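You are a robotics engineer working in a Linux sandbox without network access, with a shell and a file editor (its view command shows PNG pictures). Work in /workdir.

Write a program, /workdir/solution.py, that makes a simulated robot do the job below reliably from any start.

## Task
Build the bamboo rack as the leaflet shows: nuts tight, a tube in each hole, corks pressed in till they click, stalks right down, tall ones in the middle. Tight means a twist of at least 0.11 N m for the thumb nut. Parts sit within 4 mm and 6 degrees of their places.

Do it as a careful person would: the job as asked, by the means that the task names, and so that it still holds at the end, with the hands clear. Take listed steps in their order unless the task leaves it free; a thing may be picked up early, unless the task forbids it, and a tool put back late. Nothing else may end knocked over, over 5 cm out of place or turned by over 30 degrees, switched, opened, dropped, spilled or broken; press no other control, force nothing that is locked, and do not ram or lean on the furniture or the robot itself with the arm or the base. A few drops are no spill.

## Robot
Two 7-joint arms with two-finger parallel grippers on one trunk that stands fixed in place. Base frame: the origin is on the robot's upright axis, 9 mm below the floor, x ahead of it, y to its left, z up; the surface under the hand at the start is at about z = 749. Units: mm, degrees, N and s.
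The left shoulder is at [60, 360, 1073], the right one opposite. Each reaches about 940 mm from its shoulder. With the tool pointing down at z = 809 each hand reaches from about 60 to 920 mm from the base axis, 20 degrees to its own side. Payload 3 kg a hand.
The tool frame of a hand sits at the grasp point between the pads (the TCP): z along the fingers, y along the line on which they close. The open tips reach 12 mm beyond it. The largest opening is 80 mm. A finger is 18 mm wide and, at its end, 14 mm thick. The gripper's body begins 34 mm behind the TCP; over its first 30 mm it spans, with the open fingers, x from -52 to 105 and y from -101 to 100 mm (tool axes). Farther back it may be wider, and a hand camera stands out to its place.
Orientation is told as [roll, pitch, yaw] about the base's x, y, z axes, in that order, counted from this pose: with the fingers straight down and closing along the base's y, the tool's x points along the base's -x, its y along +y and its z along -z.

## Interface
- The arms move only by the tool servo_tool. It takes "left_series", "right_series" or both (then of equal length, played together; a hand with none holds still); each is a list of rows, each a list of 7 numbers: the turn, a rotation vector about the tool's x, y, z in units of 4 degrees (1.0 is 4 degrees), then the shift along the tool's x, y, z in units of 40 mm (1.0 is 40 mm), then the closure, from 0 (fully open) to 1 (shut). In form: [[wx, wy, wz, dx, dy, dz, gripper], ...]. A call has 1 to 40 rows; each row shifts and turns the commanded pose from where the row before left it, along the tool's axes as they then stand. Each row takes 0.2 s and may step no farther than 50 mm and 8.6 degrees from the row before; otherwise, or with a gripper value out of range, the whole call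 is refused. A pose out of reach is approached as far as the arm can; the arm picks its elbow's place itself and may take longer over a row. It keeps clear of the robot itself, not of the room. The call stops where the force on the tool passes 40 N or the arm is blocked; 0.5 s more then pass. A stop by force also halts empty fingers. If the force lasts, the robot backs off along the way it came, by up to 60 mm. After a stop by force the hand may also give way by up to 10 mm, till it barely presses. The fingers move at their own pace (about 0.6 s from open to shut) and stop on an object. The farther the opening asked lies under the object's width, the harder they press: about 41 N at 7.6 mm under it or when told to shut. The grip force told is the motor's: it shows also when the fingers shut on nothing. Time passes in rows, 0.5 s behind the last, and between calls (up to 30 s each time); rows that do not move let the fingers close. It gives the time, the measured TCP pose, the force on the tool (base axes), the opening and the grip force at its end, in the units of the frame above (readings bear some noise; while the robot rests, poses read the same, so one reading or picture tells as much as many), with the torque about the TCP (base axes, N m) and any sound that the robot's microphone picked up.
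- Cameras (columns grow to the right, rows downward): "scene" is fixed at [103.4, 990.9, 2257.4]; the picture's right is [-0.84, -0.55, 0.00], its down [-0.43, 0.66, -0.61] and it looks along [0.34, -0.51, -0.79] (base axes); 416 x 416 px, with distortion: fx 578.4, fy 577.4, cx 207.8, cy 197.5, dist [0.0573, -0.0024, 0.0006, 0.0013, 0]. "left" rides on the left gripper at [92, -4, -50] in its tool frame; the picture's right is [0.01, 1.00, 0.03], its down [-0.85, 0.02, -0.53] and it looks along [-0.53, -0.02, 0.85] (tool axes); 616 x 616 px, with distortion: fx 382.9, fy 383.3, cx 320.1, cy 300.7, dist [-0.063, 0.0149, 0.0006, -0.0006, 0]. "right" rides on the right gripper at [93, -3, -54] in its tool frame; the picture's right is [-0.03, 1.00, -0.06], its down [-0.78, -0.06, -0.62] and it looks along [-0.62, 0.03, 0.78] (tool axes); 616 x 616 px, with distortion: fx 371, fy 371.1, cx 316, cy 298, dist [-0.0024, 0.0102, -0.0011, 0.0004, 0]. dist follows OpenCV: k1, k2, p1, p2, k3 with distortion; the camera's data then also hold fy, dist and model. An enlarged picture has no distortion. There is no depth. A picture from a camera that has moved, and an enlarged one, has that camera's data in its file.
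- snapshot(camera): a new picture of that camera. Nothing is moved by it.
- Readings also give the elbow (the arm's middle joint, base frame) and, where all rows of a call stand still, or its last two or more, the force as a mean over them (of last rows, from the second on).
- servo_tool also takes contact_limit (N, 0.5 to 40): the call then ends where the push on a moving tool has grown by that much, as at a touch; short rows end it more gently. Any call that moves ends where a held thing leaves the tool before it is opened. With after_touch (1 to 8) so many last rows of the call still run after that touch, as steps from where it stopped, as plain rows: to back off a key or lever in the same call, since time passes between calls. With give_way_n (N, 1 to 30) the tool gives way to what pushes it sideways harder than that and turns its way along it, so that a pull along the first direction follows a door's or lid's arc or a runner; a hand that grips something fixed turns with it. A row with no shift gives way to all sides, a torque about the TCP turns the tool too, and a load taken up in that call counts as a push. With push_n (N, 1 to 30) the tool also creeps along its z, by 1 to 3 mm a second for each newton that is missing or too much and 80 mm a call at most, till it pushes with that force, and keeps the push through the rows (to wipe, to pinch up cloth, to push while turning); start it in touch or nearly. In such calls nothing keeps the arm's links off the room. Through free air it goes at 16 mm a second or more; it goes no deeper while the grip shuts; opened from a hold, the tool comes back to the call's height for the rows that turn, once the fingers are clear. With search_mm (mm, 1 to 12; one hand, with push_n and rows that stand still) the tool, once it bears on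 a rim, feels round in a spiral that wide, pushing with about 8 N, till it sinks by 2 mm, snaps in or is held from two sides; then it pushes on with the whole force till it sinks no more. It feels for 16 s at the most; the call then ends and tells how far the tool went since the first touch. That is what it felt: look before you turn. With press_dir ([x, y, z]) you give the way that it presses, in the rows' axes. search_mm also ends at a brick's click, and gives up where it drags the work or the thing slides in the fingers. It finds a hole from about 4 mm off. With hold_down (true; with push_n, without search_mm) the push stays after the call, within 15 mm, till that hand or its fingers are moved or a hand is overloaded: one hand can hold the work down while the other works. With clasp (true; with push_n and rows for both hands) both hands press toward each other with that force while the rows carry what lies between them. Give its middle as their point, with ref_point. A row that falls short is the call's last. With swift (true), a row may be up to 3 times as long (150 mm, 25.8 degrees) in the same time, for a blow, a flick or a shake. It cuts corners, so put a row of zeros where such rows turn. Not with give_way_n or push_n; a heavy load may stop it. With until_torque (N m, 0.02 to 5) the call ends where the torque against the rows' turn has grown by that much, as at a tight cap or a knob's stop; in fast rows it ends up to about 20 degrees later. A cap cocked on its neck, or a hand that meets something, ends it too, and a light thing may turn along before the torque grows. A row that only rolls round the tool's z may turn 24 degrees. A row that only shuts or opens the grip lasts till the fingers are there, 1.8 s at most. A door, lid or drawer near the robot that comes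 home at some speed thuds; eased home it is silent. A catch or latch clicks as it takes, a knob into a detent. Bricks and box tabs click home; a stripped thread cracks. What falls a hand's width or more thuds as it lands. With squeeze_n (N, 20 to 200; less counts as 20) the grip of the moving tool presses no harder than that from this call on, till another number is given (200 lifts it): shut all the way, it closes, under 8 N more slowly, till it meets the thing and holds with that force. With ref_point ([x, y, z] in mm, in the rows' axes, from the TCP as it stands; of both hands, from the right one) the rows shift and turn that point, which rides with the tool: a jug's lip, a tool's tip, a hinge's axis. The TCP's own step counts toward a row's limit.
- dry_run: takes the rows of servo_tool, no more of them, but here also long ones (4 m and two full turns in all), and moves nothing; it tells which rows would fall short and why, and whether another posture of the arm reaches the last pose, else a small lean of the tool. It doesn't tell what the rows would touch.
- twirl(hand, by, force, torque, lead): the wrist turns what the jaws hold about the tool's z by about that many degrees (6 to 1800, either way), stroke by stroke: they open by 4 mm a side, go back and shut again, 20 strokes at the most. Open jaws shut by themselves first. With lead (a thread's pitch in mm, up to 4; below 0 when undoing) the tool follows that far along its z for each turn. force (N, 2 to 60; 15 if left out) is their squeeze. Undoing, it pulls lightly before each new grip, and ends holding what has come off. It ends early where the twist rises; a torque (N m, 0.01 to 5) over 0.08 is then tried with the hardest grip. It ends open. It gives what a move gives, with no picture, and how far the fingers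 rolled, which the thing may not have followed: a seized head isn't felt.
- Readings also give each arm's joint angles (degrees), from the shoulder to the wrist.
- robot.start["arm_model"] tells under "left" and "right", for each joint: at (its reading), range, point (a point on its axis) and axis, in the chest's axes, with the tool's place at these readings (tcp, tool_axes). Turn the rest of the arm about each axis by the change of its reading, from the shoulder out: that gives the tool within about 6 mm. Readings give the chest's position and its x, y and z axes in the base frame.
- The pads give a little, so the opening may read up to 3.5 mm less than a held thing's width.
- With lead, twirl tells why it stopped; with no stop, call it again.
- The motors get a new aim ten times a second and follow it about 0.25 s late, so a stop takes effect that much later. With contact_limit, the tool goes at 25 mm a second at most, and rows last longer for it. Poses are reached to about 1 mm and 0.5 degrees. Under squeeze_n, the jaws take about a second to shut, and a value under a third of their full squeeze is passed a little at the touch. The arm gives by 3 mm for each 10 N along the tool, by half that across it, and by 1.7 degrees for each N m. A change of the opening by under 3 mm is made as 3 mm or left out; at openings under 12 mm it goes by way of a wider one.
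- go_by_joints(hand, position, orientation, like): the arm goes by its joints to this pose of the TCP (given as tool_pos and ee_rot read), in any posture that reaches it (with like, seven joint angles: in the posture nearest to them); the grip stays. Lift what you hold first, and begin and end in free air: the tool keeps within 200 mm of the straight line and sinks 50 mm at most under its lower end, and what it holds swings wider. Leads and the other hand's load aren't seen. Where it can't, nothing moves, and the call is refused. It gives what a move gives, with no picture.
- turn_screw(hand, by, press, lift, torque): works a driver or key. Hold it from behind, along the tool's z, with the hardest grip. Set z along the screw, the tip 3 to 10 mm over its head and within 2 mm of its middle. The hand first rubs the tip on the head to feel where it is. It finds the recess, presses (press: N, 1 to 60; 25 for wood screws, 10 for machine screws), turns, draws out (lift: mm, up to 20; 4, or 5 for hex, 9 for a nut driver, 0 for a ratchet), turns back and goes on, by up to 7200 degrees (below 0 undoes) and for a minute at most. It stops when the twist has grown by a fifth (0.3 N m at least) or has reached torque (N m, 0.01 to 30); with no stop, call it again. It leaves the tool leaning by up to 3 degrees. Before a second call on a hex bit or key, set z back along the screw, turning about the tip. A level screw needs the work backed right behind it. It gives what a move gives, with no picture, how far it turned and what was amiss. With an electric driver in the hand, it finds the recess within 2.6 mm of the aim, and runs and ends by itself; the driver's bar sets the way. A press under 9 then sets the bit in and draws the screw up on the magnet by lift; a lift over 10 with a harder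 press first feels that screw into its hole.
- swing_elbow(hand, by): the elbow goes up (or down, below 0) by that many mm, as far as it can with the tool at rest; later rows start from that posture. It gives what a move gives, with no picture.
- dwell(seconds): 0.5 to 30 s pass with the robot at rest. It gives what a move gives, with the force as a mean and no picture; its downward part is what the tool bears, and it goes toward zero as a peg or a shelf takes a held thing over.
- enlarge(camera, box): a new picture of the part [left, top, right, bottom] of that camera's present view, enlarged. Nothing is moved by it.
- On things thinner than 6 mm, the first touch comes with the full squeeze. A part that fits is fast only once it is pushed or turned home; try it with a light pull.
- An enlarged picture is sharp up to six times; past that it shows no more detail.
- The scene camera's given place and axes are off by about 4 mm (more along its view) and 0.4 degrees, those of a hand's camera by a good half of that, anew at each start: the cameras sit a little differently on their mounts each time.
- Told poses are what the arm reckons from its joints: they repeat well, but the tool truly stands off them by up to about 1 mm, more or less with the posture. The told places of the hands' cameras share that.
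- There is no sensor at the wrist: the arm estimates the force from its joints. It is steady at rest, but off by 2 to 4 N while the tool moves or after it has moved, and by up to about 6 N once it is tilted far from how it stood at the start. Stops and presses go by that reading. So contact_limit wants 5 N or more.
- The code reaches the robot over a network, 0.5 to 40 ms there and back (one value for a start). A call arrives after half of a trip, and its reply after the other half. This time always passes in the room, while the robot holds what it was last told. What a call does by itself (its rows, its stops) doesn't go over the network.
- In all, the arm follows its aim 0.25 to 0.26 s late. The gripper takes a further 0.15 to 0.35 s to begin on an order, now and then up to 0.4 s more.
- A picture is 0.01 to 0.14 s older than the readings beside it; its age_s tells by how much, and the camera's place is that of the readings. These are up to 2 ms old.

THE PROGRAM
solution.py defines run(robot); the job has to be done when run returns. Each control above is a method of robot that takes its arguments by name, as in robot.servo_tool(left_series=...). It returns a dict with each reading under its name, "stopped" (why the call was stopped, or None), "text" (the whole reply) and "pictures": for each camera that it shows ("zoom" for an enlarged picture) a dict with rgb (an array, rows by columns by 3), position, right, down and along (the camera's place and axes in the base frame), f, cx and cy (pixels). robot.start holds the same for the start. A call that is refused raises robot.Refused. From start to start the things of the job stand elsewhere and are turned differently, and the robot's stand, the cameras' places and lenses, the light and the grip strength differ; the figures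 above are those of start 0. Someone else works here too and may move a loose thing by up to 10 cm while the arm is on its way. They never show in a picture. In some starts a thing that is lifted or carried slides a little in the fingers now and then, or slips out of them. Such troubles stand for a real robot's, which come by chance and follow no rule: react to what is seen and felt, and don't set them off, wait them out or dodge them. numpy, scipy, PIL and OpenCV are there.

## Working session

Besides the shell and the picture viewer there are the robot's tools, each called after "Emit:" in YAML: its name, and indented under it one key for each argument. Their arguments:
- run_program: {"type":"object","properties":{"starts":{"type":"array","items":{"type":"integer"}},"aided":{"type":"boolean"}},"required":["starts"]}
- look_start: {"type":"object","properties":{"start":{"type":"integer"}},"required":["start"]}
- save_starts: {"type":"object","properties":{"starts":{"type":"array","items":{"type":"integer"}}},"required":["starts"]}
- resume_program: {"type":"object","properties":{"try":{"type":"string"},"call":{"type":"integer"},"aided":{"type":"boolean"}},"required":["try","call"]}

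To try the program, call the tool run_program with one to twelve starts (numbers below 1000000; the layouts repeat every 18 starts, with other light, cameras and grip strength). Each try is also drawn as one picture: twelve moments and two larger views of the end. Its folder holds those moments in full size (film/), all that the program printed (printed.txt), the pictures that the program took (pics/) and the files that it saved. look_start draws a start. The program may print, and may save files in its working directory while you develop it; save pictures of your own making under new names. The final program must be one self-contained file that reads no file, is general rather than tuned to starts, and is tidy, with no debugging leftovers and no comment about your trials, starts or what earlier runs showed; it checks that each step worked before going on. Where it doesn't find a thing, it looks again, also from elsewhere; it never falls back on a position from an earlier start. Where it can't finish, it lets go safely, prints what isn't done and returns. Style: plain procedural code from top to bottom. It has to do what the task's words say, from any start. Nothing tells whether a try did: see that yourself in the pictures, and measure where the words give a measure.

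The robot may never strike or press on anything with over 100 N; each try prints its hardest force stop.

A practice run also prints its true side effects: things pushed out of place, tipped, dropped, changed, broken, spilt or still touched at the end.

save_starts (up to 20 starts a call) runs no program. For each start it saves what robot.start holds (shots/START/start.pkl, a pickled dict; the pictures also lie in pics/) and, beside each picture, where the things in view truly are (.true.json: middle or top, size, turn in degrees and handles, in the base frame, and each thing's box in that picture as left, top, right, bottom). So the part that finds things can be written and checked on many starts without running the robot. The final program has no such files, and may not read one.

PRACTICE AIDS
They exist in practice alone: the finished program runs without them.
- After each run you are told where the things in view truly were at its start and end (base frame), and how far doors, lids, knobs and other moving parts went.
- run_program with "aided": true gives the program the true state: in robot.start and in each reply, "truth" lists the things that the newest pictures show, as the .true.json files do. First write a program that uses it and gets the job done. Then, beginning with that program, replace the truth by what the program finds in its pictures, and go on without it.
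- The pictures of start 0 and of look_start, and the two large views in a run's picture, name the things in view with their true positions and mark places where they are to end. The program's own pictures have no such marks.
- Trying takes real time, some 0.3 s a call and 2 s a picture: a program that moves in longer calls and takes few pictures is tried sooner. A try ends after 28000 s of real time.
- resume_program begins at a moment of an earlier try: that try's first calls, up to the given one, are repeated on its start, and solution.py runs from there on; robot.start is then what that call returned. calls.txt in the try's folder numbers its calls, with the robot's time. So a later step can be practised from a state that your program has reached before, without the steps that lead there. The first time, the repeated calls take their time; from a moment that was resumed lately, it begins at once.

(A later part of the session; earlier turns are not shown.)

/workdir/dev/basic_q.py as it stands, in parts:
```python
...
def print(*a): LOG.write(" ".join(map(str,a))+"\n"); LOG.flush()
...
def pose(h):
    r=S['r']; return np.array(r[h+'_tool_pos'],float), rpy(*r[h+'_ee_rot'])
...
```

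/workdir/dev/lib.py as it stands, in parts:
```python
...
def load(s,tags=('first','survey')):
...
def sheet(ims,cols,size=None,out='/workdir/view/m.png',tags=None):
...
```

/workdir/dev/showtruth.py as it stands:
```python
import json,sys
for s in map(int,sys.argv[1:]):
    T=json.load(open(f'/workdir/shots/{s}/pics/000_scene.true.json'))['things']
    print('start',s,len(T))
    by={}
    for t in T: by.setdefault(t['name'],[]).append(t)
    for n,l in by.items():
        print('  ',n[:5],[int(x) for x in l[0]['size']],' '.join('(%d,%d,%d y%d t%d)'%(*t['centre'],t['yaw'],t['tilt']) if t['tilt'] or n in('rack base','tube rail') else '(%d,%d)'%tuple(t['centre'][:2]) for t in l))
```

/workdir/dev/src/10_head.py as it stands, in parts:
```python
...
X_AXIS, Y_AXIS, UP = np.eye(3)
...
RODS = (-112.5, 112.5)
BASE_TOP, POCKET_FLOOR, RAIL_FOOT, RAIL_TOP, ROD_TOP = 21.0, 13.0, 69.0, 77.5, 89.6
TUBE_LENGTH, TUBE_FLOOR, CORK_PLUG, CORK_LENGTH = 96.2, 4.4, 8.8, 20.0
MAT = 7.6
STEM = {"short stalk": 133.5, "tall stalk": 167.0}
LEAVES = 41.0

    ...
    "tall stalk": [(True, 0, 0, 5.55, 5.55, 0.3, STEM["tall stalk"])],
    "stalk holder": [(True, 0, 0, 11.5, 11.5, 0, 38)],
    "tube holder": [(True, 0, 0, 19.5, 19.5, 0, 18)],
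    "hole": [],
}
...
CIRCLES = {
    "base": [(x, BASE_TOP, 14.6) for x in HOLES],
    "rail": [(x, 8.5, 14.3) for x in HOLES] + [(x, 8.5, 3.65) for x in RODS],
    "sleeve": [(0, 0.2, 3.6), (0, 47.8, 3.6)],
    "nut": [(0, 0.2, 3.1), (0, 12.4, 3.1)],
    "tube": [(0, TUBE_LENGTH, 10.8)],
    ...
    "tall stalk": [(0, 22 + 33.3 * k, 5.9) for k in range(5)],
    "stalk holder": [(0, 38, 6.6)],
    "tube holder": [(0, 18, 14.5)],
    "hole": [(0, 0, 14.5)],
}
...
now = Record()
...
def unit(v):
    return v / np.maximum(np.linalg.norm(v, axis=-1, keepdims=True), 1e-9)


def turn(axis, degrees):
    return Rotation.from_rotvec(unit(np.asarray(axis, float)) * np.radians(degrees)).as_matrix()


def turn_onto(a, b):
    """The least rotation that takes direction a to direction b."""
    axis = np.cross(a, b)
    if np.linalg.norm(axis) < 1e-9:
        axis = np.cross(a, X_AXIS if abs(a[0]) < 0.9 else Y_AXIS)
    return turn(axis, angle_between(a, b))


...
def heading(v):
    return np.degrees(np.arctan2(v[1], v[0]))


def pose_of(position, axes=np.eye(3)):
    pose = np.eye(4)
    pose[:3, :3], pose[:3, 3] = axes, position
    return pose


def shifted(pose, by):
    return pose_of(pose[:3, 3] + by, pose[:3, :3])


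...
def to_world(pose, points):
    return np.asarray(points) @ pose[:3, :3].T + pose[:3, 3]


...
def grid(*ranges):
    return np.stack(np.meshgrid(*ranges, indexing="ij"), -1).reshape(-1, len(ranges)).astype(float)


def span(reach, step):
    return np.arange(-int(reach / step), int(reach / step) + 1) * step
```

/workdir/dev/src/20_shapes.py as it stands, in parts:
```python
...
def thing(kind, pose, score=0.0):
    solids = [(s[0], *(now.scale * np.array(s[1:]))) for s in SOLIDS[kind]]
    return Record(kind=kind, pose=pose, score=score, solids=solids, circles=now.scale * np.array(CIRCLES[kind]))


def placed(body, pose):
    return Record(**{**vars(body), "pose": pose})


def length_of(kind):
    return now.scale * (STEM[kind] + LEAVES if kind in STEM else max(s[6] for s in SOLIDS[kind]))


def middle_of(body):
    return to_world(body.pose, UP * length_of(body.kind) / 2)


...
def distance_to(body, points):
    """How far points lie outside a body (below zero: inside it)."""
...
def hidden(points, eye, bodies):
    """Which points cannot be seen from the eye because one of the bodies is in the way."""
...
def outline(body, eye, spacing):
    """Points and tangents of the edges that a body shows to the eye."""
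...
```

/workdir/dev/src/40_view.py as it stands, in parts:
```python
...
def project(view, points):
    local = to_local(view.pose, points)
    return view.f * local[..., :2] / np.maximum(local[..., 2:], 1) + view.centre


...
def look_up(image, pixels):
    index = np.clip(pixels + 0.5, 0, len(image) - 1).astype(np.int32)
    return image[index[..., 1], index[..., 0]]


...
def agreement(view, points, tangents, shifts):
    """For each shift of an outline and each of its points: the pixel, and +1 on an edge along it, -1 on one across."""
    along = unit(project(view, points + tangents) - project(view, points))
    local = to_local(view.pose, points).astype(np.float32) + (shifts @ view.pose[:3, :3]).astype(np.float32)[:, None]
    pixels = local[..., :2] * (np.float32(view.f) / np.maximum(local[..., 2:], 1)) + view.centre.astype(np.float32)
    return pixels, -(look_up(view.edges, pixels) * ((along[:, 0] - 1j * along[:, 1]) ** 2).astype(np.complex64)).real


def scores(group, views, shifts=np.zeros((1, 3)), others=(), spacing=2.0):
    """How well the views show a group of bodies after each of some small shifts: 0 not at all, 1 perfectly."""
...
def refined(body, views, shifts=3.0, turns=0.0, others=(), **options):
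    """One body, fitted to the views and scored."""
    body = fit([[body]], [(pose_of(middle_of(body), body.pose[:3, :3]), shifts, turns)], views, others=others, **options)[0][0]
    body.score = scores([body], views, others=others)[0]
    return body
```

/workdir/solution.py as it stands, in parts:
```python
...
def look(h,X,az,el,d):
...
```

```bash
cd /workdir; cat solution.py; cat dev/t1.py dev/t2.py
```

```text
import time, pickle
LOG=open("log.txt","w")
def print(*a): LOG.write(" ".join(map(str,a))+"\n"); LOG.flush()
import numpy as np, cv2
from scipy.spatial.transform import Rotation as Rot
R0=np.diag([-1.,1.,-1.])
S={}
def rpy(r,p,y): return Rot.from_euler('xyz',[r,p,y],degrees=True).as_matrix()@R0
def pose(h):
    r=S['r']; return np.array(r[h+'_tool_pos'],float), rpy(*r[h+'_ee_rot'])
def upd(r):
    if 'left_tool_pos' in r or 'right_tool_pos' in r: S['r']={**S['r'],**r}
    return r
def init(robot):
    S['robot']=robot; S['r']=dict(robot.start); S['g']={'left':0.,'right':0.}; S['pics']=[]
def rows_to(p0,Ra,p1,Rb,g,step=35,ang=7):
    rv=Rot.from_matrix(Ra.T@Rb).as_rotvec()
    n=int(max(1,np.ceil(np.linalg.norm(p1-p0)/step),np.ceil(np.degrees(np.linalg.norm(rv))/ang)))
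    out=[];R=Ra
    for i in range(n):
        out.append([*(np.degrees(rv)/n/4),*(R.T@(p1-p0)/n/40),g]); R=R@Rot.from_rotvec(rv/n).as_matrix()
    return [[float(x) for x in r] for r in out]
def move(h,p,R=None,g=None,step=35,**kw):
    p0,Ra=pose(h)
    if R is None: R=Ra
    if g is not None: S['g'][h]=g
    rows=rows_to(p0,Ra,np.array(p,float),R,S['g'][h],step)
    for i in range(0,len(rows),40):
        r=upd(S['robot'].servo_tool(**{h+'_series':rows[i:i+40]},**kw))
        if r['stopped']: print('STOP',r['stopped']); break
    p1,Rb=pose(h)
    print(h,'to',np.round(p,1),'err',np.round(p1-p,2),np.round(np.degrees(Rot.from_matrix(Rb@R.T).as_rotvec()),2),'F',r[h+'_contact_force'],'w',r[h+'_grip_width'],'t',r['time_s'],list(r['pictures']))
    return r
def snap(c,tag=''):
    t=time.time()
    r=S['robot'].snapshot(camera=c); p=dict(r['pictures'][c]); p['tag']=tag; p['cam']=c
    if c!='scene': p['tool']=pose(c)
    p['truth']=r.get('truth')
    S['pics'].append(p); print('snap',c,tag,round(time.time()-t,2),r.get('time_s')); return r
def zoom(c,box,tag=''):
    t=time.time()
    r=S['robot'].enlarge(camera=c,box=[int(b) for b in box]); p=dict(r['pictures']['zoom']); p['tag']=tag; p['cam']=c; p['box']=box
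    if c!='scene': p['tool']=pose(c)
    p['truth']=r.get('truth')
    S['pics'].append(p); print('zoom',c,tag,round(time.time()-t,2),p['rgb'].shape,r.get('time_s')); return r
def proj(p,X):
    d=np.asarray(X,float)-p['position']; z=d@p['along']; x=d@p['right']/z; y=d@p['down']/z
    k=p.get('dist')
    if k is not None:
        r2=x*x+y*y; m=1+k[0]*r2+k[1]*r2*r2
        x,y=x*m+2*k[2]*x*y+k[3]*(r2+2*x*x), y*m+k[2]*(r2+2*y*y)+2*k[3]*x*y
    return np.stack([p['cx']+p['f']*x,p['cy']+p.get('fy',p['f'])*y],-1)
def save(): pickle.dump(S['pics'],open('pics.pkl','wb'))
def zat(c,X,half,tag):
    p=[q for q in S['pics'] if q['cam']==c and 'box' not in q][-1]
    u=proj(p,X); u=np.clip(u,half,616-half); return zoom(c,[u[0]-half,u[1]-half,u[0]+half,u[1]+half],tag)
_rows=rows_to
def rows_to(p0,Ra,p1,Rb,g,step=35,ang=7): return _rows(p0,Ra,p1,Rb,g,48,8.4)+[[0,0,0,0,0,0,g]]
def shot(h,tag):
    snap(h,tag); S['pics'][-1]['read']={k:v for k,v in S['r'].items() if k not in('pictures','text','truth')}
def look(h,X,az,el,d):
    R=rpy(0,el-60,az); a,e=np.radians([az,el]); dr=np.array([np.cos(a)*np.cos(e),np.sin(a)*np.cos(e),-np.sin(e)])
    p=np.array(X)-d*dr-R@[87,0,-51]
    sh=np.array([60,360 if h=='left' else -360,1073])
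    for i in range(60):
        w=p-207*R[:,2]-sh; al=w@R[:,2]; 
        if np.hypot(al,np.sqrt(w@w-al*al)-88)<700: break
        p[:2]-=10*w[:2]/np.linalg.norm(w[:2])
    move(h,p,R)
def run(robot):
    init(robot); t0=time.time()
    T=robot.start['truth']; b=np.array(T[0]['centre']); b[2]=750
    for h,s in(('left',1),('right',-1)):
        p,R=pose(h); move(h,[p[0],p[1],1100]); look(h,[710,80+s*60,750],-s*35,55,520); shot(h,'first')
    move('right',[380,-520,1150],rpy(0,0,0))
    for h,s in(('left',1),('right',-1)):
        c=np.array([740,b[1]+s*290,750])
        for dy,az,el,d in((-290,0,58,400),(-200,-20,82,400),(0,60,55,420),(0,0,52,430),(50,0,85,400),(0,-85,58,410)):
            look(h,c+[0,s*dy,0],s*az,el,d); shot(h,'survey')
        if abs(b[0]-686)<2 and abs(b[1]-72)<2:
            if h=='left':
                for X,hs in(([719,314,776],150),([759,270,806],70),([686,72,780],160),([567,346,775],52)):
                    for az,el in((-50,40),(0,80),(35,35)):
                        move(h,[*pose(h)[0][:2],1060]); look(h,X,az,el,330); shot(h,'geo'); zat(h,X,hs,'geo')
            else:
                for X,hs in(([792,-384,764],140),([660,-265,765],52),([796,-275,847],130),([793,-134,764],130)):
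                    for az,el in((-40,40),(0,80),(35,35)):
                        move(h,[*pose(h)[0][:2],1060]); look(h,X,az,el,330); shot(h,'geo'); zat(h,X,hs,'geo')
        move(h,[380,s*520,1150],rpy(0,0,0),g=0)
    save(); print('real',time.time()-t0)
from lib import *
for s in map(int,sys.argv[1:]):
    t=time.time(); V,pts,T=load(s); t1=time.time()
    b=T[0]; base=thing('base',pose_of([b['centre'][0]+2,b['centre'][1]-1,b['foot_top_z'][0]+2],turn(UP,b['yaw'])))
    base=refined(base,V,5,(0.3,0.3,3),resize=True,spacing=4)
    r=[t for t in T if t['kind']=='rail'][0]; rail=thing('rail',pose_of([*r['centre'][:2],r['foot_top_z'][0]],turn(UP,r['yaw']))); s0=now.scale
    rail=refined(rail,V,3,1,spacing=4,resize=True)
    print(s,'%.1f %.1f'%(t1-t,time.time()-t1),'scale %.4f %.4f %.4f'%(s0,now.scale,b['size'][0]/260),base.pose[:3,3]-[*b['centre'][:2],b['foot_top_z'][0]],'%.2f tilt %.2f'%(base.score,tilt(base.pose)),rail.pose[:3,3]-[*r['centre'][:2],r['foot_top_z'][0]],'%.2f'%rail.score,len(pts),np.round([V[0].grain,V[1].grain],1))
from lib import *
V,pts,T=load(0); now.scale=1.026
def ortho(V,z,x0,x1,y0,y1,k):
    Y,X=np.meshgrid(np.arange(y1,y0,-1/k),np.arange(x1,x0,-1/k)); P=np.stack([X,Y,X*0+z],-1); acc=0;n=0
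    for v in V:
        u=project(v,P).astype(np.float32); w=look_up(v.free,u)[...,None].astype(float)
        acc=acc+w*cv2.remap(v.rgb,u,None,cv2.INTER_LINEAR); n=n+w
    im=(acc/np.maximum(n,1)).astype(np.uint8); g=im.copy()
    for y in range(y0,y1,20): cv2.line(g,(int((y1-y)*k),0),(int((y1-y)*k),9999),(255,0,255),1)
    for x in range(x0,x1,20): cv2.line(g,(0,int((x1-x)*k)),(9999,int((x1-x)*k)),(255,0,255),1)
    im=cv2.addWeighted(im,.8,g,.2,0)
    for y in range(y0,y1,40): cv2.putText(im,str(y),(int((y1-y)*k),12),0,.4,(255,255,255),1)
    for x in range(x0,x1,40): cv2.putText(im,str(x),(0,int((x1-x)*k)),0,.4,(255,255,255),1)
    for p in pts[(pts[:,2]>790)]: cv2.circle(im,(int((y1-p[1])*k),int((x1-p[0])*k)),2,(255,0,0),-1)
    return im
cv2.imwrite('../view/m.png',ortho(V,757,520,1200,-460,540,1.8)[...,::-1])
for kind,c,hs,rs in(('stalk holder',[815,-280],np.arange(30,44,.5),np.arange(5,14,.25)),('tube holder',[805,320],np.arange(12,24,.5),np.arange(12,22,.25))):
    sh=grid(span(30,2),span(120,2),span(6,2)); b=thing(kind,pose_of([*c,757])); sc=scores([b],V,sh); out=[]
    for i in range(4):
        j=sc.argmax(); out.append(refined(placed(b,shifted(b.pose,sh[j])),V)); sc[np.linalg.norm(sh-sh[j],axis=1)<30]=0
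        print(kind,out[-1].pose[:3,3],out[-1].score)
    top=to_world(out[0].pose,UP*length_of(kind)); r=[]
    for x in rs:
        h=thing('hole',pose_of(top)); h.circles=np.array([[0,0,x*now.scale]]); r.append(scores([h],V)[0])
    print(dict(zip(rs[::2].tolist(),np.round(r[::2],2).tolist())))
h=thing('hole',pose_of([686,72,749],turn(UP,-23))); G,_,_=load(0,('geo',)); now.scale=1.026
b=refined(thing('base',h.pose),G[6:9],3,1)
for z in np.arange(9,17,.5):
    tot=[]
    for v in (G[6],G[8]):
        for x in HOLES:
            e=circle_edge(x*1.026,0,z*1.026,15,1); P=to_world(b.pose,e[:,:3]); t=e[:,3:]@b.pose[:3,:3].T; d=np.linalg.norm(P-v.pose[:3,3],axis=1); k=d>np.percentile(d,75)
            tot.append(agreement(v,P[k],t[k],np.zeros((1,3)))[1].mean())
    print(z,round(float(np.mean(tot)),2),end='; ')
```

```bash
cd /workdir/dev; cat > t3.py <<'E'
from lib import *
V,pts,T=load(int(sys.argv[1]))
sheet([V[i].rgb for i in map(int,sys.argv[2:])],3)
E
python3 t3.py 0 0 3 5 1 9 11; python3 showtruth.py 0; python3 - <<'E'
import pickle,pprint
s=pickle.load(open('/workdir/shots/0/start.pkl','rb'))
pprint.pprint(s['arm_model'],width=200)
print(s.keys())
E
```

```text
start 0 16
   rack  [267, 84, 92] (686,72,795 y-23 t0)
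   brass [14, 14, 49] (567,346) (654,416)
   tube  [255, 43, 9] (719,314,771 y80 t0)
   glass [28, 28, 99] (783,453) (862,408) (846,302) (759,270)
   short [34, 34, 180] (793,-134,764 y-43 t84) (796,-275)
   tall  [34, 34, 213] (653,-131,764 y40 t89) (792,-384,764 y69 t90)
   thumb [21, 21, 13] (618,-114) (645,-285)
   cork [30, 30, 21] (698,-149) (669,-249)
{'left': {'at': [5.2, 4.58, -2.39, 123.84, 0.26, 51.62, 2.69],
          'axis': [[0.0, 0.0, -1.0], [0.0906, 0.9959, 0.0], [-0.0795, 0.0072, -0.9968], [0.0491, 0.9988, 0.0033], [-0.7827, 0.0364, 0.6213], [0.0462, 0.9989, -0.0003], [0.0006, 0.0002, 1.0]],
          'point': [[60.0, 360.0, 0.0], [60.0, 360.0, 0.0], [85.1, 357.7, 315.0], [167.3, 353.7, 308.4], [519.0, 337.0, 134.5], [519.0, 337.0, 134.5], [606.9, 332.9, 27.4]],
          'range': [[-164.0, 164.0], [-99.0, 99.0], [-164.0, 164.0], [6.0, 174.0], [-164.0, 164.0], [-33.0, 179.0], [-209.0, 119.0]],
          'slides': [False, False, False, False, False, False, False],
          'tcp': [606.8, 332.9, -72.6],
          'tool_axes': [[-1.0, -0.0008, 0.0006], [-0.0008, 1.0, -0.0002], [-0.0006, -0.0002, -1.0]]},
 'right': {'at': [12.6, 5.66, 5.24, 115.11, -0.65, 59.26, 18.12],
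           'axis': [[0.0, 0.0, 1.0], [-0.2181, 0.9759, 0.0], [0.0963, 0.0215, 0.9951], [-0.3058, 0.9521, 0.009], [0.8168, 0.2672, -0.5113], [-0.3113, 0.9503, -0.0007], [0.0, -0.0008, -1.0]],
           'point': [[60.0, -360.0, 0.0], [60.0, -360.0, 0.0], [90.4, -353.2, 314.5], [168.6, -328.0, 306.4], [522.6, -213.1, 180.9], [522.6, -213.1, 180.9], [606.2, -185.8, 73.9]],
           'range': [[-164.0, 164.0], [-99.0, 99.0], [-164.0, 164.0], [6.0, 174.0], [-164.0, 164.0], [-33.0, 179.0], [-209.0, 119.0]],
           'slides': [False, False, False, False, False, False, False],
           'tcp': [606.2, -185.9, -26.1],
           'tool_axes': [[-1.0, -0.0004, 0.0], [-0.0004, 1.0, -0.0008], [0.0, -0.0008, -1.0]]}}
dict_keys(['stopped', 'text', 'time_s', 'left_tool_pos', 'left_ee_rot', 'left_contact_force', 'left_wrist_torque', 'left_grip_width', 'left_finger_force', 'left_joint angles', 'left_elbow', 'right_tool_pos', 'right_ee_rot', 'right_contact_force', 'right_wrist_torque', 'right_grip_width', 'right_finger_force', 'right_joint angles', 'right_elbow', 'chest position', 'chest axes', 'pictures', 'arm_model'])
```

View /workdir/view/m.png

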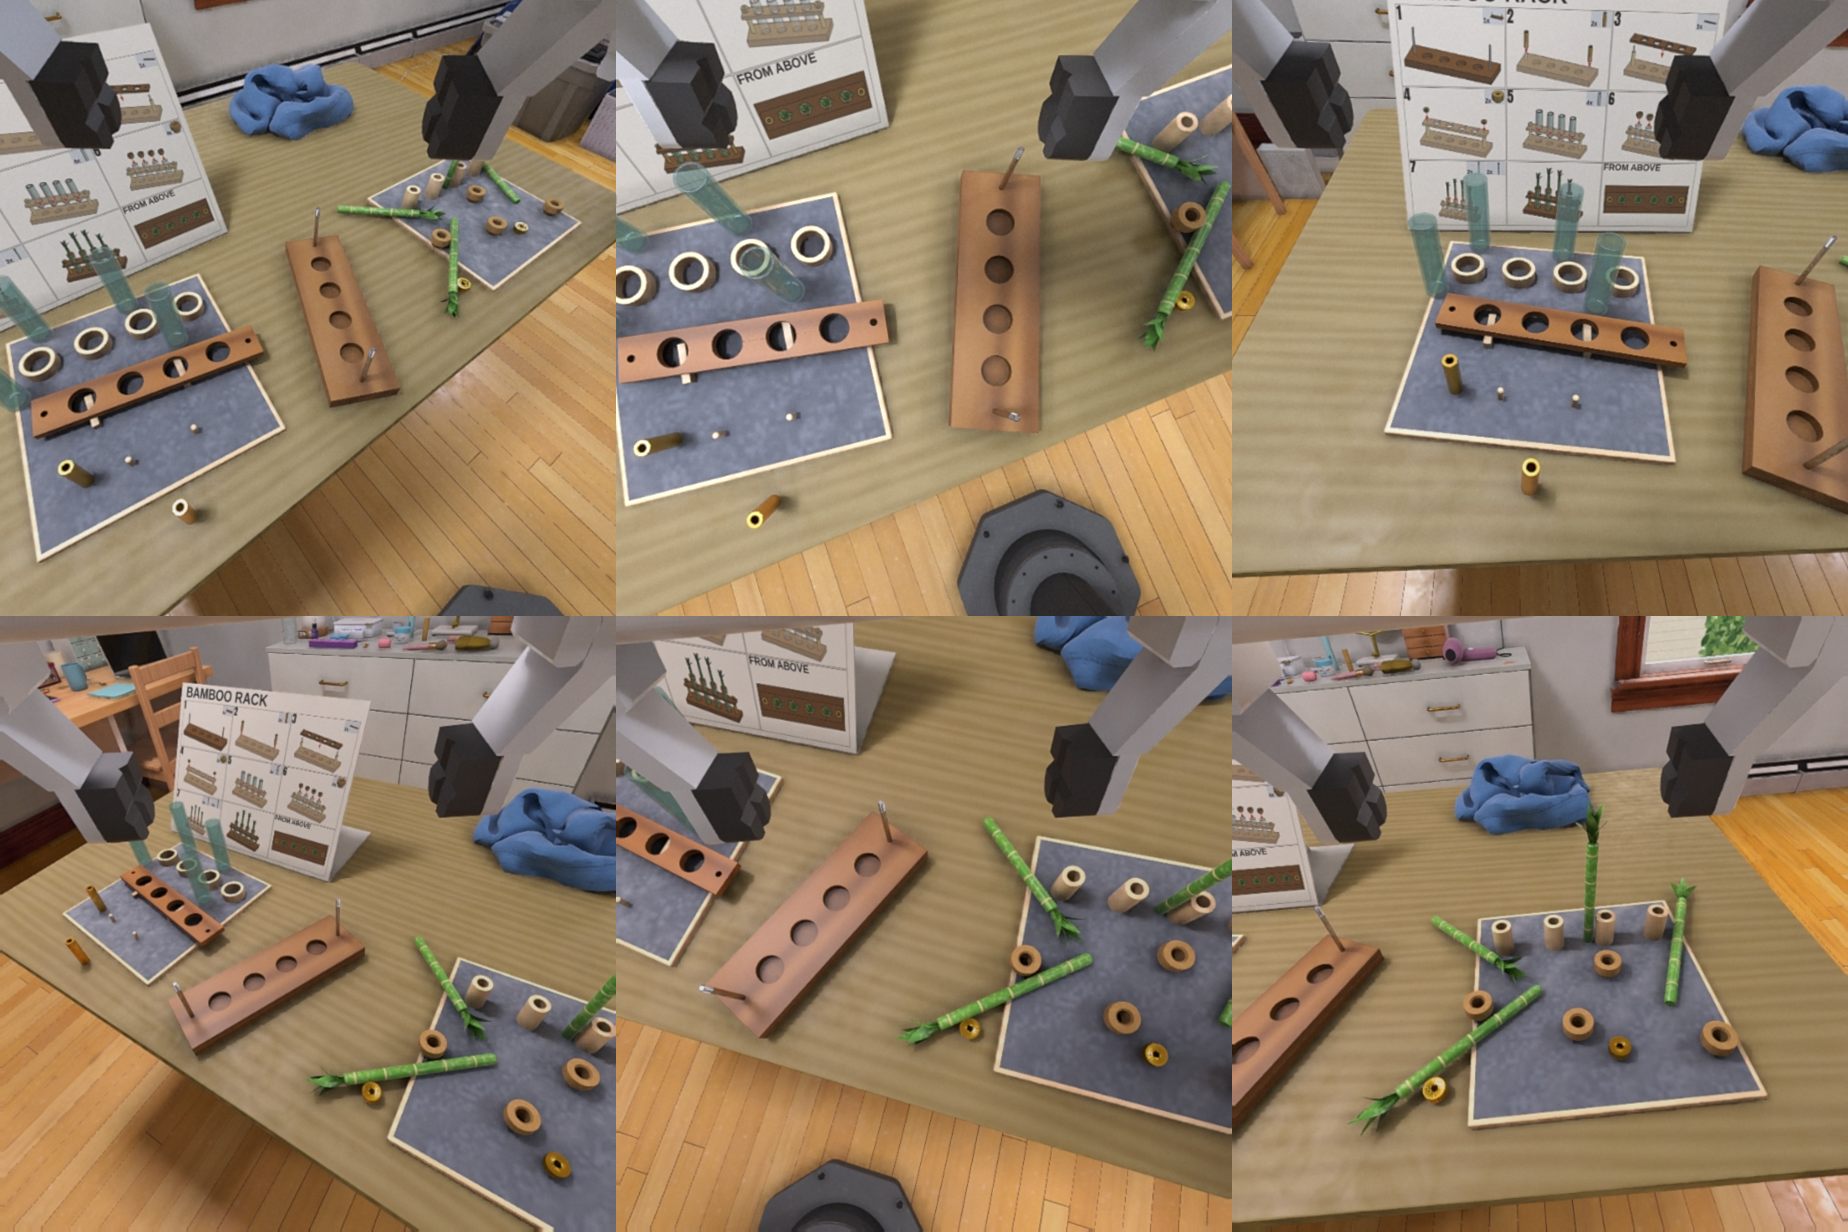

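```bash
cd /workdir/dev; cat > t3.py <<'E'
from lib import *
for s in range(18):
    A=pickle.load(open(f'/workdir/data/{s}/pics.pkl','rb')); T=A[0]['truth']; b=T[0]
    c=np.array(b['centre'][:2]); a=np.radians(b['yaw']); d=np.array([np.cos(a),np.sin(a)])
    D=lambda p,sg: int(np.hypot(p[0]-60,p[1]-360*sg))
    print(s,c,int(b['yaw']),'L',[D(c+k*d,1) for k in(-113,113)],'R',[D(c+k*d,-1) for k in(-113,-75,75,113)],'nuts L/R',[(D(t['centre'],1),D(t['centre'],-1)) for t in T if 'nut' in t['name']],'tubes',[D(t['centre'],1) for t in T if 'glass' in t['name']],'st',[D(t['centre'],-1) for t in T if 'stalk' in t['name']])
E
python3 t3.py
```

```text
0 [686.  72.] -23 L [576, 802] R [706, 723, 803, 826] nuts L/R [(732, 609), (870, 589)] tubes [728, 803, 788, 704] st [767, 635, 732, 740]
1 [726.  21.] -17 L [636, 858] R [694, 717, 820, 848] nuts L/R [(745, 599), (842, 554)] tubes [708, 694, 792, 683] st [775, 729, 772, 732]
2 [732.  -4.] -134 L [801, 741] R [868, 832, 689, 653] nuts L/R [(837, 539), (837, 474)] tubes [874, 900, 841, 802] st [718, 627, 659, 686]
3 [650.  34.] 57 L [675, 691] R [607, 641, 778, 814] nuts L/R [(712, 575), (811, 563)] tubes [707, 773, 758, 730] st [763, 767, 759, 737]
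4 [701.  97.] 151 L [805, 580] R [842, 822, 757, 745] nuts L/R [(679, 592), (803, 586)] tubes [761, 802, 723, 772] st [819, 757, 785, 709]
5 [743. 208.] -62 L [632, 777] R [918, 906, 876, 872] nuts L/R [(739, 704), (819, 640)] tubes [832, 693, 779, 779] st [843, 805, 776, 768]
6 [717. -61.] 21 L [719, 852] R [609, 646, 796, 834] nuts L/R [(850, 569), (886, 533)] tubes [808, 739, 786, 857] st [743, 712, 784, 750]
7 [630.  61.] 83 L [691, 612] R [636, 659, 762, 790] nuts L/R [(750, 578), (891, 585)] tubes [708, 641, 704, 718] st [756, 789, 860, 790]
8 [717. 173.] -156 L [773, 600] R [955, 918, 773, 737] nuts L/R [(708, 599), (858, 609)] tubes [747, 667, 757, 771] st [804, 746, 770, 767]
9 [713. -29.] 161 L [871, 649] R [814, 786, 682, 658] nuts L/R [(879, 564), (892, 505)] tubes [802, 795, 733, 819] st [729, 698, 763, 743]
10 [703. -41.] -140 L [800, 730] R [828, 790, 645, 608] nuts L/R [(760, 509), (888, 525)] tubes [795, 829, 746, 779] st [682, 680, 674, 685]
11 [770.  41.] 33 L [723, 844] R [702, 740, 890, 928] nuts L/R [(825, 649), (869, 620)] tubes [764, 795, 828, 844] st [804, 798, 804, 811]
12 [698. -84.] 14 L [708, 855] R [583, 621, 769, 806] nuts L/R [(856, 560), (956, 575)] tubes [716, 763, 729, 755] st [749, 758, 809, 739]
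13 [754. -42.] -58 L [704, 903] R [757, 757, 776, 785] nuts L/R [(806, 546), (889, 538)] tubes [817, 759, 754, 722] st [733, 762, 747, 692]
14 [665.  19.] 145 L [807, 582] R [765, 746, 688, 677] nuts L/R [(794, 580), (942, 637)] tubes [746, 729, 694, 708] st [775, 810, 831, 778]
15 [752. 315.] 15 L [587, 801] R [869, 902, 1032, 1066] nuts L/R [(689, 721), (733, 693)] tubes [687, 755, 657, 769] st [870, 880, 853, 849]
16 [684. 112.] 27 L [602, 750] R [671, 708, 856, 893] nuts L/R [(730, 591), (762, 530)] tubes [768, 824, 717, 795] st [764, 751, 737, 730]
17 [759.  17.] 16 L [698, 865] R [684, 721, 867, 904] nuts L/R [(784, 604), (916, 659)] tubes [673, 780, 672, 776] st [771, 786, 825, 804]
```

```bash
cd /workdir/dev; cat > t3.py <<'E'
from lib import *
ims=[]
for s,i in ((2,2),(4,4),(5,6),(16,5),(13,11),(7,12)):
    V,pts,T=load(s); v=V[i]
    L=np.log(cv2.GaussianBlur(v.rgb.astype(np.float32),(0,0),1.2)+12)
    gr=L[...,1]-L[...,0]; gb=L[...,1]-L[...,2]
    k=np.ones((61,61),np.uint8)
    a=0.72*gr+0.28*gb
    a=a-np.median(a)
    g=np.minimum(gr+0.0,gb*0.6)
    f=lambda x: np.repeat(np.clip(x*255,0,255).astype(np.uint8)[...,None],3,2)
    ims+=[v.rgb,f(a*3+.3),f(g*2)]
sheet(ims,6,330)
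E
python3 t3.py
```

```text
(no output)
```

View /workdir/view/m.png

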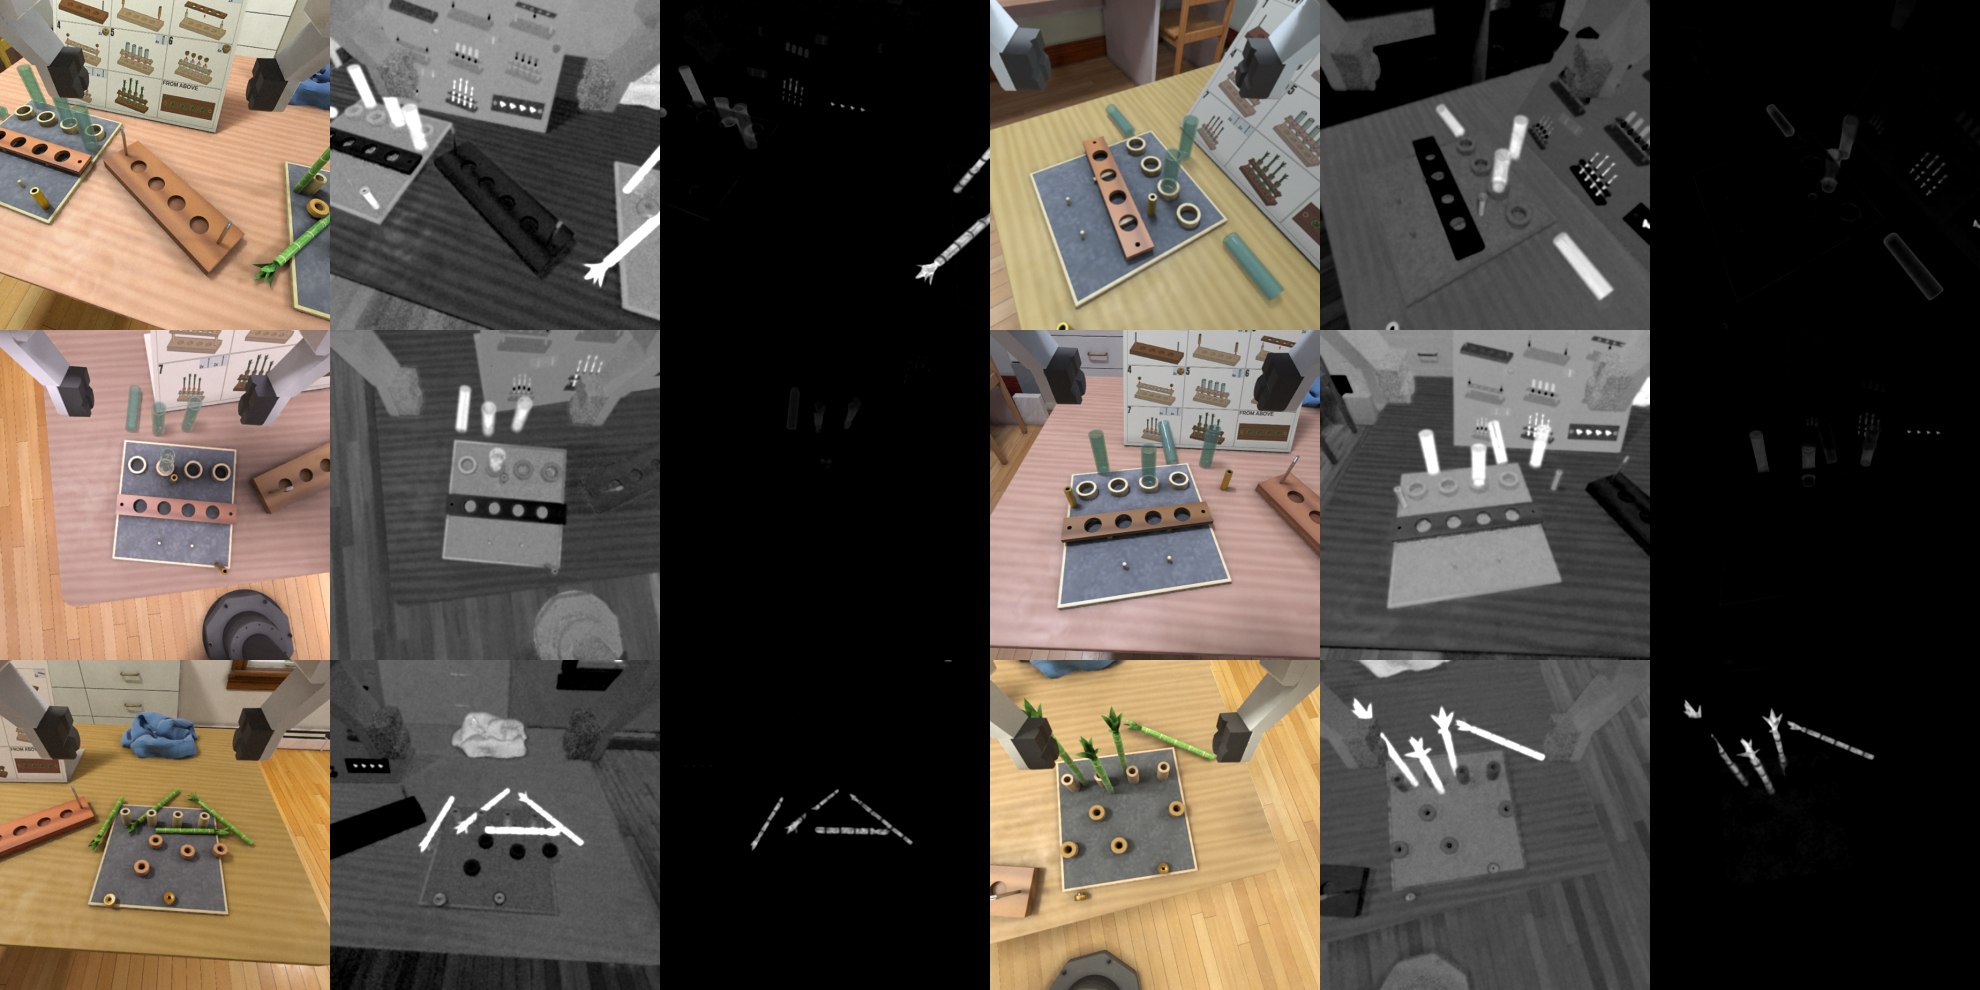

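```bash
cd /workdir/dev; python3 - <<'E'
import re
p='src/10_head.py'; s=open(p).read()
s=s.replace("21.0, 13.0, 69.0","21.0, 12.0, 69.0")
s=s.replace('''    "stalk holder": [(True, 0, 0, 11.5, 11.5, 0, 38)],
    "tube holder": [(True, 0, 0, 19.5, 19.5, 0, 18)],
''','''    "stalk holder": [(True, 0, 0, 11.25, 11.25, 0, 38.5)],
    "tube holder": [(True, 0, 0, 19.3, 19.3, 0, 14)],
    "mat": [(False, 0, 0, 123, 128.5, 0, MAT)],
''')
s=s.replace('''    "stalk holder": [(0, 38, 6.6)],
    "tube holder": [(0, 18, 14.5)],
''','''    "stalk holder": [(0, 38.5, 6.3)],
    "tube holder": [(0, 14, 14)],
    "mat": [],
''')
open(p,'w').write(s)
E
cat > src/50_find.py <<'E'
# ---------------------------------------------------------------- finding things

def best_of(bodies, count=1):
    return sorted(bodies, key=lambda body: -body.score)[:count]


def sweep(body, views, centre, reach, count):
    """Slides a body over a level area; returns it at the places where its outline matches best."""
    steps = span(50, 2.0)
    shifts, found = grid(steps, steps, [0]), []
    for tile in grid(span(reach[0] + 49, 100), span(reach[1] + 49, 100)) + centre[:2]:
        there = placed(body, pose_of([*tile, body.pose[2, 3]], body.pose[:3, :3]))
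        total, seen = np.zeros(len(shifts)), np.full(len(shifts), 0.5)
        for view in views:
            free = look_up(view.free, project(view, middle_of(there) + shifts)) > 0
            if free.any():
                total[free] += agreement(view, *outline(there, view.pose[:3, 3], 6.0), shifts[free])[1].mean(1)
                seen += free
        match = (total / seen).reshape(len(steps), -1)
        peaks = np.flatnonzero((match >= cv2.dilate(match, np.ones((7, 7)))) & (match > 0.15))
        found += [thing(body.kind, shifted(there.pose, shifts[k]), match.flat[k]) for k in peaks]
    return best_of(found, count)


def rows_of_four(found, spacing):
    """Poses of the rows of four evenly spaced things that best explain what was found, the best first."""
    places, weights = np.array([body.pose[:3, 3] for body in found]), np.array([body.score for body in found])
    rows = []
    for a, b in combinations(places, 2):
        gaps = round(np.linalg.norm(b - a) / spacing)
        if 1 <= gaps <= 3 and abs(np.linalg.norm(b - a) / gaps / spacing - 1) < 0.09:
            for first in range(gaps - 3, 1):
                row = a + (first + np.arange(4))[:, None] * (b - a) / gaps
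                near = np.exp(-(np.linalg.norm(row[:, None] - places, axis=2) / 6) ** 2)
                rows.append(Record(pose=pose_of(row.mean(0), turn(UP, heading(b - a))), score=(near * weights).max(1).mean(),
                                   scale=np.linalg.norm(b - a) / gaps / spacing))
    return best_of(rows, len(rows))


def find_boards(kind, views, centre, reach, heights, resize=False):
    """The base or the rail, found by its row of holes; the likeliest first."""
    top, scale, boards = CIRCLES[kind][0][1], now.scale, []
    for height in heights:
        tried = []
        holes = sweep(thing("hole", pose_of(UP * (height + top * scale))), views, centre, reach, 40)
        for row in rows_of_four(holes, 50 * scale):
            if len(tried) < 4 and all(np.linalg.norm(row.pose[:3, 3] - place) > 10 for place in tried):
                tried.append(row.pose[:3, 3])
                now.scale = scale * row.scale if resize else scale
                board = refined(thing(kind, shifted(row.pose, -UP * top * scale)), views, 6, (0.3, 0.3, 3),
                                reaches=(4, 3, 2, 1, 0.5), spacing=4.0, resize=resize)
                board.scale, now.scale = now.scale, scale
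                boards.append(board)
    return best_of(boards, len(boards))


def find_mat(holder, views, centre):
    """A mat and its four holders, which stand along its far edge."""
    found = sweep(thing(holder, pose_of(UP * (now.table + MAT * now.scale))), views, centre, (200, 200), 30)
    for row in rows_of_four(found, 60 * now.scale)[:1]:
        axes = row.pose[:3, :3] @ turn(UP, 0 if row.pose[0, 1] > 0 else 180)
        holders = [refined(thing(holder, shifted(row.pose, x * now.scale * axes[:, 0])), views, (3, 3, 0.5))
                   for x in (-90, -30, 30, 90)]
        mat = thing("mat", pose_of(row.pose[:3, 3] - now.scale * (69 * axes[:, 1] + MAT * UP), axes))
        return [refined(mat, views, (5, 5, 0.3), (0, 0, 1.5), spacing=6.0)] + holders
    return []


def support_at(point):
    """The height of the table or of the mat that lies there."""
    inside = [[point[0], point[1], now.table + 3]]
    return now.table + MAT * now.scale * any(distance_to(body, inside)[0] < 0 for body in now.scenery if body.kind == "mat")


def axis_points(body, count=8):
    return to_world(body.pose, np.linspace(0.1, 0.9, count)[:, None] * UP * length_of(body.kind))


def accept(candidates, others, count, least):
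    """The best candidates that do not stand inside each other or inside the others."""
    taken = []
    for body in best_of(candidates, len(candidates)):
        rivals = [other for other in (*others, *taken) if other.kind != HOLDER.get(body.kind)]
        if body.score > least and all(distance_to(other, axis_points(body)).min() > 1 for other in rivals if other.kind != "mat"):
            taken.append(body)
    return taken[:count]


def find_small(kind, views, centre, reach, others, count):
    """Sleeves, nuts or corks: upright if there are enough of those, else on any face."""
    length, radius = length_of(kind), thing(kind, np.eye(4)).solids[0][3]
    lying = [turn(UP, yaw) @ turn(Y_AXIS, 90) for yaw in (range(0, 180, 10) if kind == "sleeve" else range(0, 360, 20))]
    fallen = [pose_of(UP * radius, axes) for axes in lying] + [pose_of(UP * length, turn(Y_AXIS, 180))] * (kind != "sleeve")
    candidates = []
    for poses, least in (([np.eye(4)], 0.55), (fallen, 0.42)):
        rough = [body for pose, rise in product(poses, (0, MAT * now.scale))
                 for body in sweep(thing(kind, shifted(pose, UP * (now.table + rise))), views, centre, reach, 15)
                 if accept([body], others, 1, 0)]
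        candidates += [refined(body, views, 2.5, (8, 8, 0), others) for body in best_of(rough, 3 * count + len(poses))]
        found = accept(candidates, others, count, least)
        if len(found) == count:
            break
    return found


def tinted_space(views, centre, reach, others):
    """The points that look greener than their surroundings from all sides, and how yellow they look."""
    maps = []
    for view in views:
        logs = np.log(cv2.GaussianBlur(view.rgb.astype(np.float32), (0, 0), 1.2) + 12)
        width = int(np.clip(70 * view.f / np.linalg.norm(view.pose[:3, 3] - [*centre[:2], now.table]), 31, 301))
        green = cv2.morphologyEx(logs @ np.float32([-0.8, 1, -0.2]), cv2.MORPH_TOPHAT, np.ones((width, width)))
        maps.append((np.clip((green - np.median(green) - 0.04) / 0.06, 0, 1), logs[..., 1] - logs[..., 2]))
    points = grid(span(reach[0], 6), span(reach[1], 6), np.arange(4, 235, 6)) + [*centre[:2], now.table]
    for solids, least in (([], 0.35), ([body for body in others if body.kind != "tube"], 0.8)):
        if solids is not None and least > 0.5:
            points = (points[:, None] + grid(*[(-1.5, 1.5)] * 3)).reshape(-1, 3)
        green, yellow, seen = np.zeros((3, len(points)))
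        for view, (green_map, yellow_map) in zip(views, maps):
            pixels = project(view, points)
            free = look_up(view.free, pixels) * ~hidden(points, view.pose[:3, 3], solids)
            green += free * look_up(green_map, pixels)
            yellow += free * look_up(yellow_map, pixels)
            seen += free
        keep = (green > least * seen) & (seen >= min(3, len(views)))
        points, yellow = points[keep], yellow[keep] / seen[keep]
    return points, yellow


def straight_runs(points, radius, shortest):
    """Splits points into straight runs of about that radius; gives the two ends of each."""
    chance, runs = np.random.default_rng(0), []
    fresh = np.ones(len(points), bool)
    for _ in range(8):
        if fresh.sum() < shortest * radius ** 2 / 40:
            break
        best = None
        for a, b in chance.choice(points[fresh], (400, 2)):
            if 0.4 * shortest < np.linalg.norm(b - a) < 2 * shortest:
                members = run_through(points[fresh], (a + b) / 2, unit(b - a), radius)
                if best is None or members.sum() > best[0]:
                    best = members.sum(), (a + b) / 2, unit(b - a)
        if best is None or best[0] < 10:
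            break
        _, middle, axis = best
        for _ in range(3):
            members = points[run_through(points, middle, axis, radius + 1.5)]
            middle, axis = members.mean(0), np.linalg.eigh(np.cov(members.T))[1][:, 2]
        along = (members - middle) @ axis
        fresh &= ~run_through(points, middle, axis, radius + 5)
        if np.ptp(along) > shortest:
            runs.append((middle + along.min() * axis, middle + along.max() * axis))
    return runs


def run_through(points, middle, axis, radius):
    """Which points lie along a line, in the unbroken run that is nearest to its middle."""
    along = (points - middle) @ axis
    near = ((points - middle) ** 2).sum(1) - along ** 2 < radius ** 2
    ordered = np.sort(np.r_[along[near], 0])
    breaks = ordered[:-1][np.diff(ordered) > 14] + 1
    return near & (along > breaks[breaks < 0].max(initial=-np.inf)) & (along < breaks[breaks > 0].min(initial=np.inf))


def find_long(kinds, views, centre, reach, others, count):
    """Tubes or stalks, standing or lying, found by their colour."""
    points, yellow = tinted_space(views, centre, reach, others)
    points = points[(yellow > 0.45) == (kinds[0] in STEM)]
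    candidates = []
    for a, b in straight_runs(points, thing(kinds[0], np.eye(4)).solids[0][3], 0.6 * length_of(kinds[0])):
        for foot, tip in ((a, b), (b, a)):
            axis = unit(tip - foot)
            if axis[2] > 0.9:
                foot = foot + axis * (support_at(foot) - foot[2])
            elif axis[2] < -0.9 and kinds[0] in STEM:
                continue
            kind = min(kinds, key=lambda k: abs(length_of(k) - 5 - np.linalg.norm(tip - foot)))
            if kind == "tube":
                foot = (foot + tip - axis * length_of(kind)) / 2
            body = refined(thing(kind, pose_of(foot, turn_onto(UP, axis))), views, 4, (6, 6, 0), others, reaches=(4, 2.5, 1.5))
            slides = span(12, 0.5)[:, None] * body.pose[:3, 2]
            body = placed(body, shifted(body.pose, slides[scores([body], views, slides, others).argmax()]))
            candidates.append(refined(body, views, 1.5, (2, 2, 0), others, reaches=(1.5, 0.8, 0.4)))
            candidates[-1].run = np.linalg.norm(tip - foot)
    now.debug = candidates
    return accept(candidates, others, count, 0.3)


E
sed -i 's/^LEAVES = 41.0/LEAVES = 41.0\nHOLDER = {"tube": "tube holder", "short stalk": "stalk holder", "tall stalk": "stalk holder"}/' src/10_head.py
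sed -i 's/max(s\[6\] for s in SOLIDS\[kind\]))/max([s[6] for s in SOLIDS[kind]], default=0))/' src/20_shapes.py
cat > t3.py <<'E'
from lib import *
for s in map(int,sys.argv[1:]):
    A=pickle.load(open(f'/workdir/data/{s}/pics.pkl','rb'))
    V,pts,T=load(s); t=time.time()
    F=[placed(v,pose_of(p['position'],Rotation.from_matrix(np.c_[p['right'],p['down'],p['along']]).as_matrix())) for v,p in zip(V[:2],A[:2])]
    out=[]
    for v in F:
        B=find_boards('base',[v],np.array([710,100]),(200,350),[740],True)
        out+=[[(np.round(b.pose[:2,3]-T[0]['centre'][:2]).tolist(),round(float(b.score),2)) for b in B[:2]]]
    print(s,'%.1f'%(time.time()-t),out)
E
python3 t3.py $(seq 0 17)
```

```text
0 0.3 [[([6.0, -5.0], 0.83), ([55.0, -26.0], 0.43)], [([6.0, 9.0], 0.83), ([44.0, 265.0], 0.24)]]
1 0.4 [[([5.0, -5.0], 0.87), ([-32.0, 333.0], 0.36)], [([7.0, 0.0], 0.89), ([-30.0, 340.0], 0.32)]]
2 0.3 [[([5.0, -2.0], 0.89), ([92.0, 273.0], 0.28)], [([2.0, 3.0], 0.85), ([88.0, 289.0], 0.32)]]
3 0.4 [[([2.0, -7.0], 0.9), ([30.0, 34.0], 0.48)], [([5.0, 4.0], 0.84), ([33.0, 45.0], 0.45)]]
4 0.3 [[([-2.0, 3.0], 0.82), ([40.0, -21.0], 0.42)], [([-3.0, -9.0], 0.78), ([-44.0, 15.0], 0.41)]]
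5 0.3 [[([-3.0, 4.0], 0.85), ([-26.0, 46.0], 0.44)], [([-5.0, -0.0], 0.85), ([17.0, -42.0], 0.43)]]
6 0.4 [[([-5.0, 7.0], 0.88), ([-17.0, 311.0], 0.21)], [([-6.0, -4.0], 0.83), ([-17.0, 304.0], 0.28)]]
7 0.3 [[([1.0, 1.0], 0.84), ([7.0, 53.0], 0.44)], [([1.0, 4.0], 0.81), ([-17.0, 316.0], 0.37)]]
8 0.3 [[([-4.0, 1.0], 0.89), ([-49.0, -19.0], 0.52)], [([-3.0, -2.0], 0.82), ([-48.0, -21.0], 0.44)]]
9 0.3 [[([4.0, -5.0], 0.86), ([-44.0, 12.0], 0.48)], [([3.0, 2.0], 0.85), ([28.0, 370.0], 0.31)]]
10 0.3 [[([5.0, -3.0], 0.83), ([18.0, 278.0], 0.26)], [([0.0, -1.0], 0.81), ([13.0, 284.0], 0.27)]]
11 0.3 [[([1.0, 2.0], 0.85), ([-42.0, 263.0], 0.23)], [([2.0, 4.0], 0.83), ([-34.0, 275.0], 0.36)]]
12 0.3 [[([-5.0, 5.0], 0.85), ([-0.0, 335.0], 0.27)], [([-1.0, -0.0], 0.86), ([4.0, 336.0], 0.29)]]
13 0.3 [[([-3.0, 5.0], 0.85), ([-24.0, 345.0], 0.27)], [([-6.0, -2.0], 0.84), ([-29.0, 343.0], 0.33)]]
14 0.4 [[([-1.0, 2.0], 0.84), ([-1.0, 270.0], 0.22)], [([-3.0, -1.0], 0.85), ([-4.0, 271.0], 0.29)]]
15 0.4 [[([-6.0, -2.0], 0.86), ([-54.0, -15.0], 0.44)], [([-1.0, -2.0], 0.88), ([48.0, 11.0], 0.45)]]
16 0.3 [[([2.0, 1.0], 0.88), ([-42.0, -22.0], 0.51)], [([2.0, 4.0], 0.84), ([-43.0, -18.0], 0.41)]]
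17 0.4 [[([5.0, -1.0], 0.8), ([-88.0, 315.0], 0.25)], [([4.0, 5.0], 0.85), ([-90.0, 326.0], 0.22)]]
```

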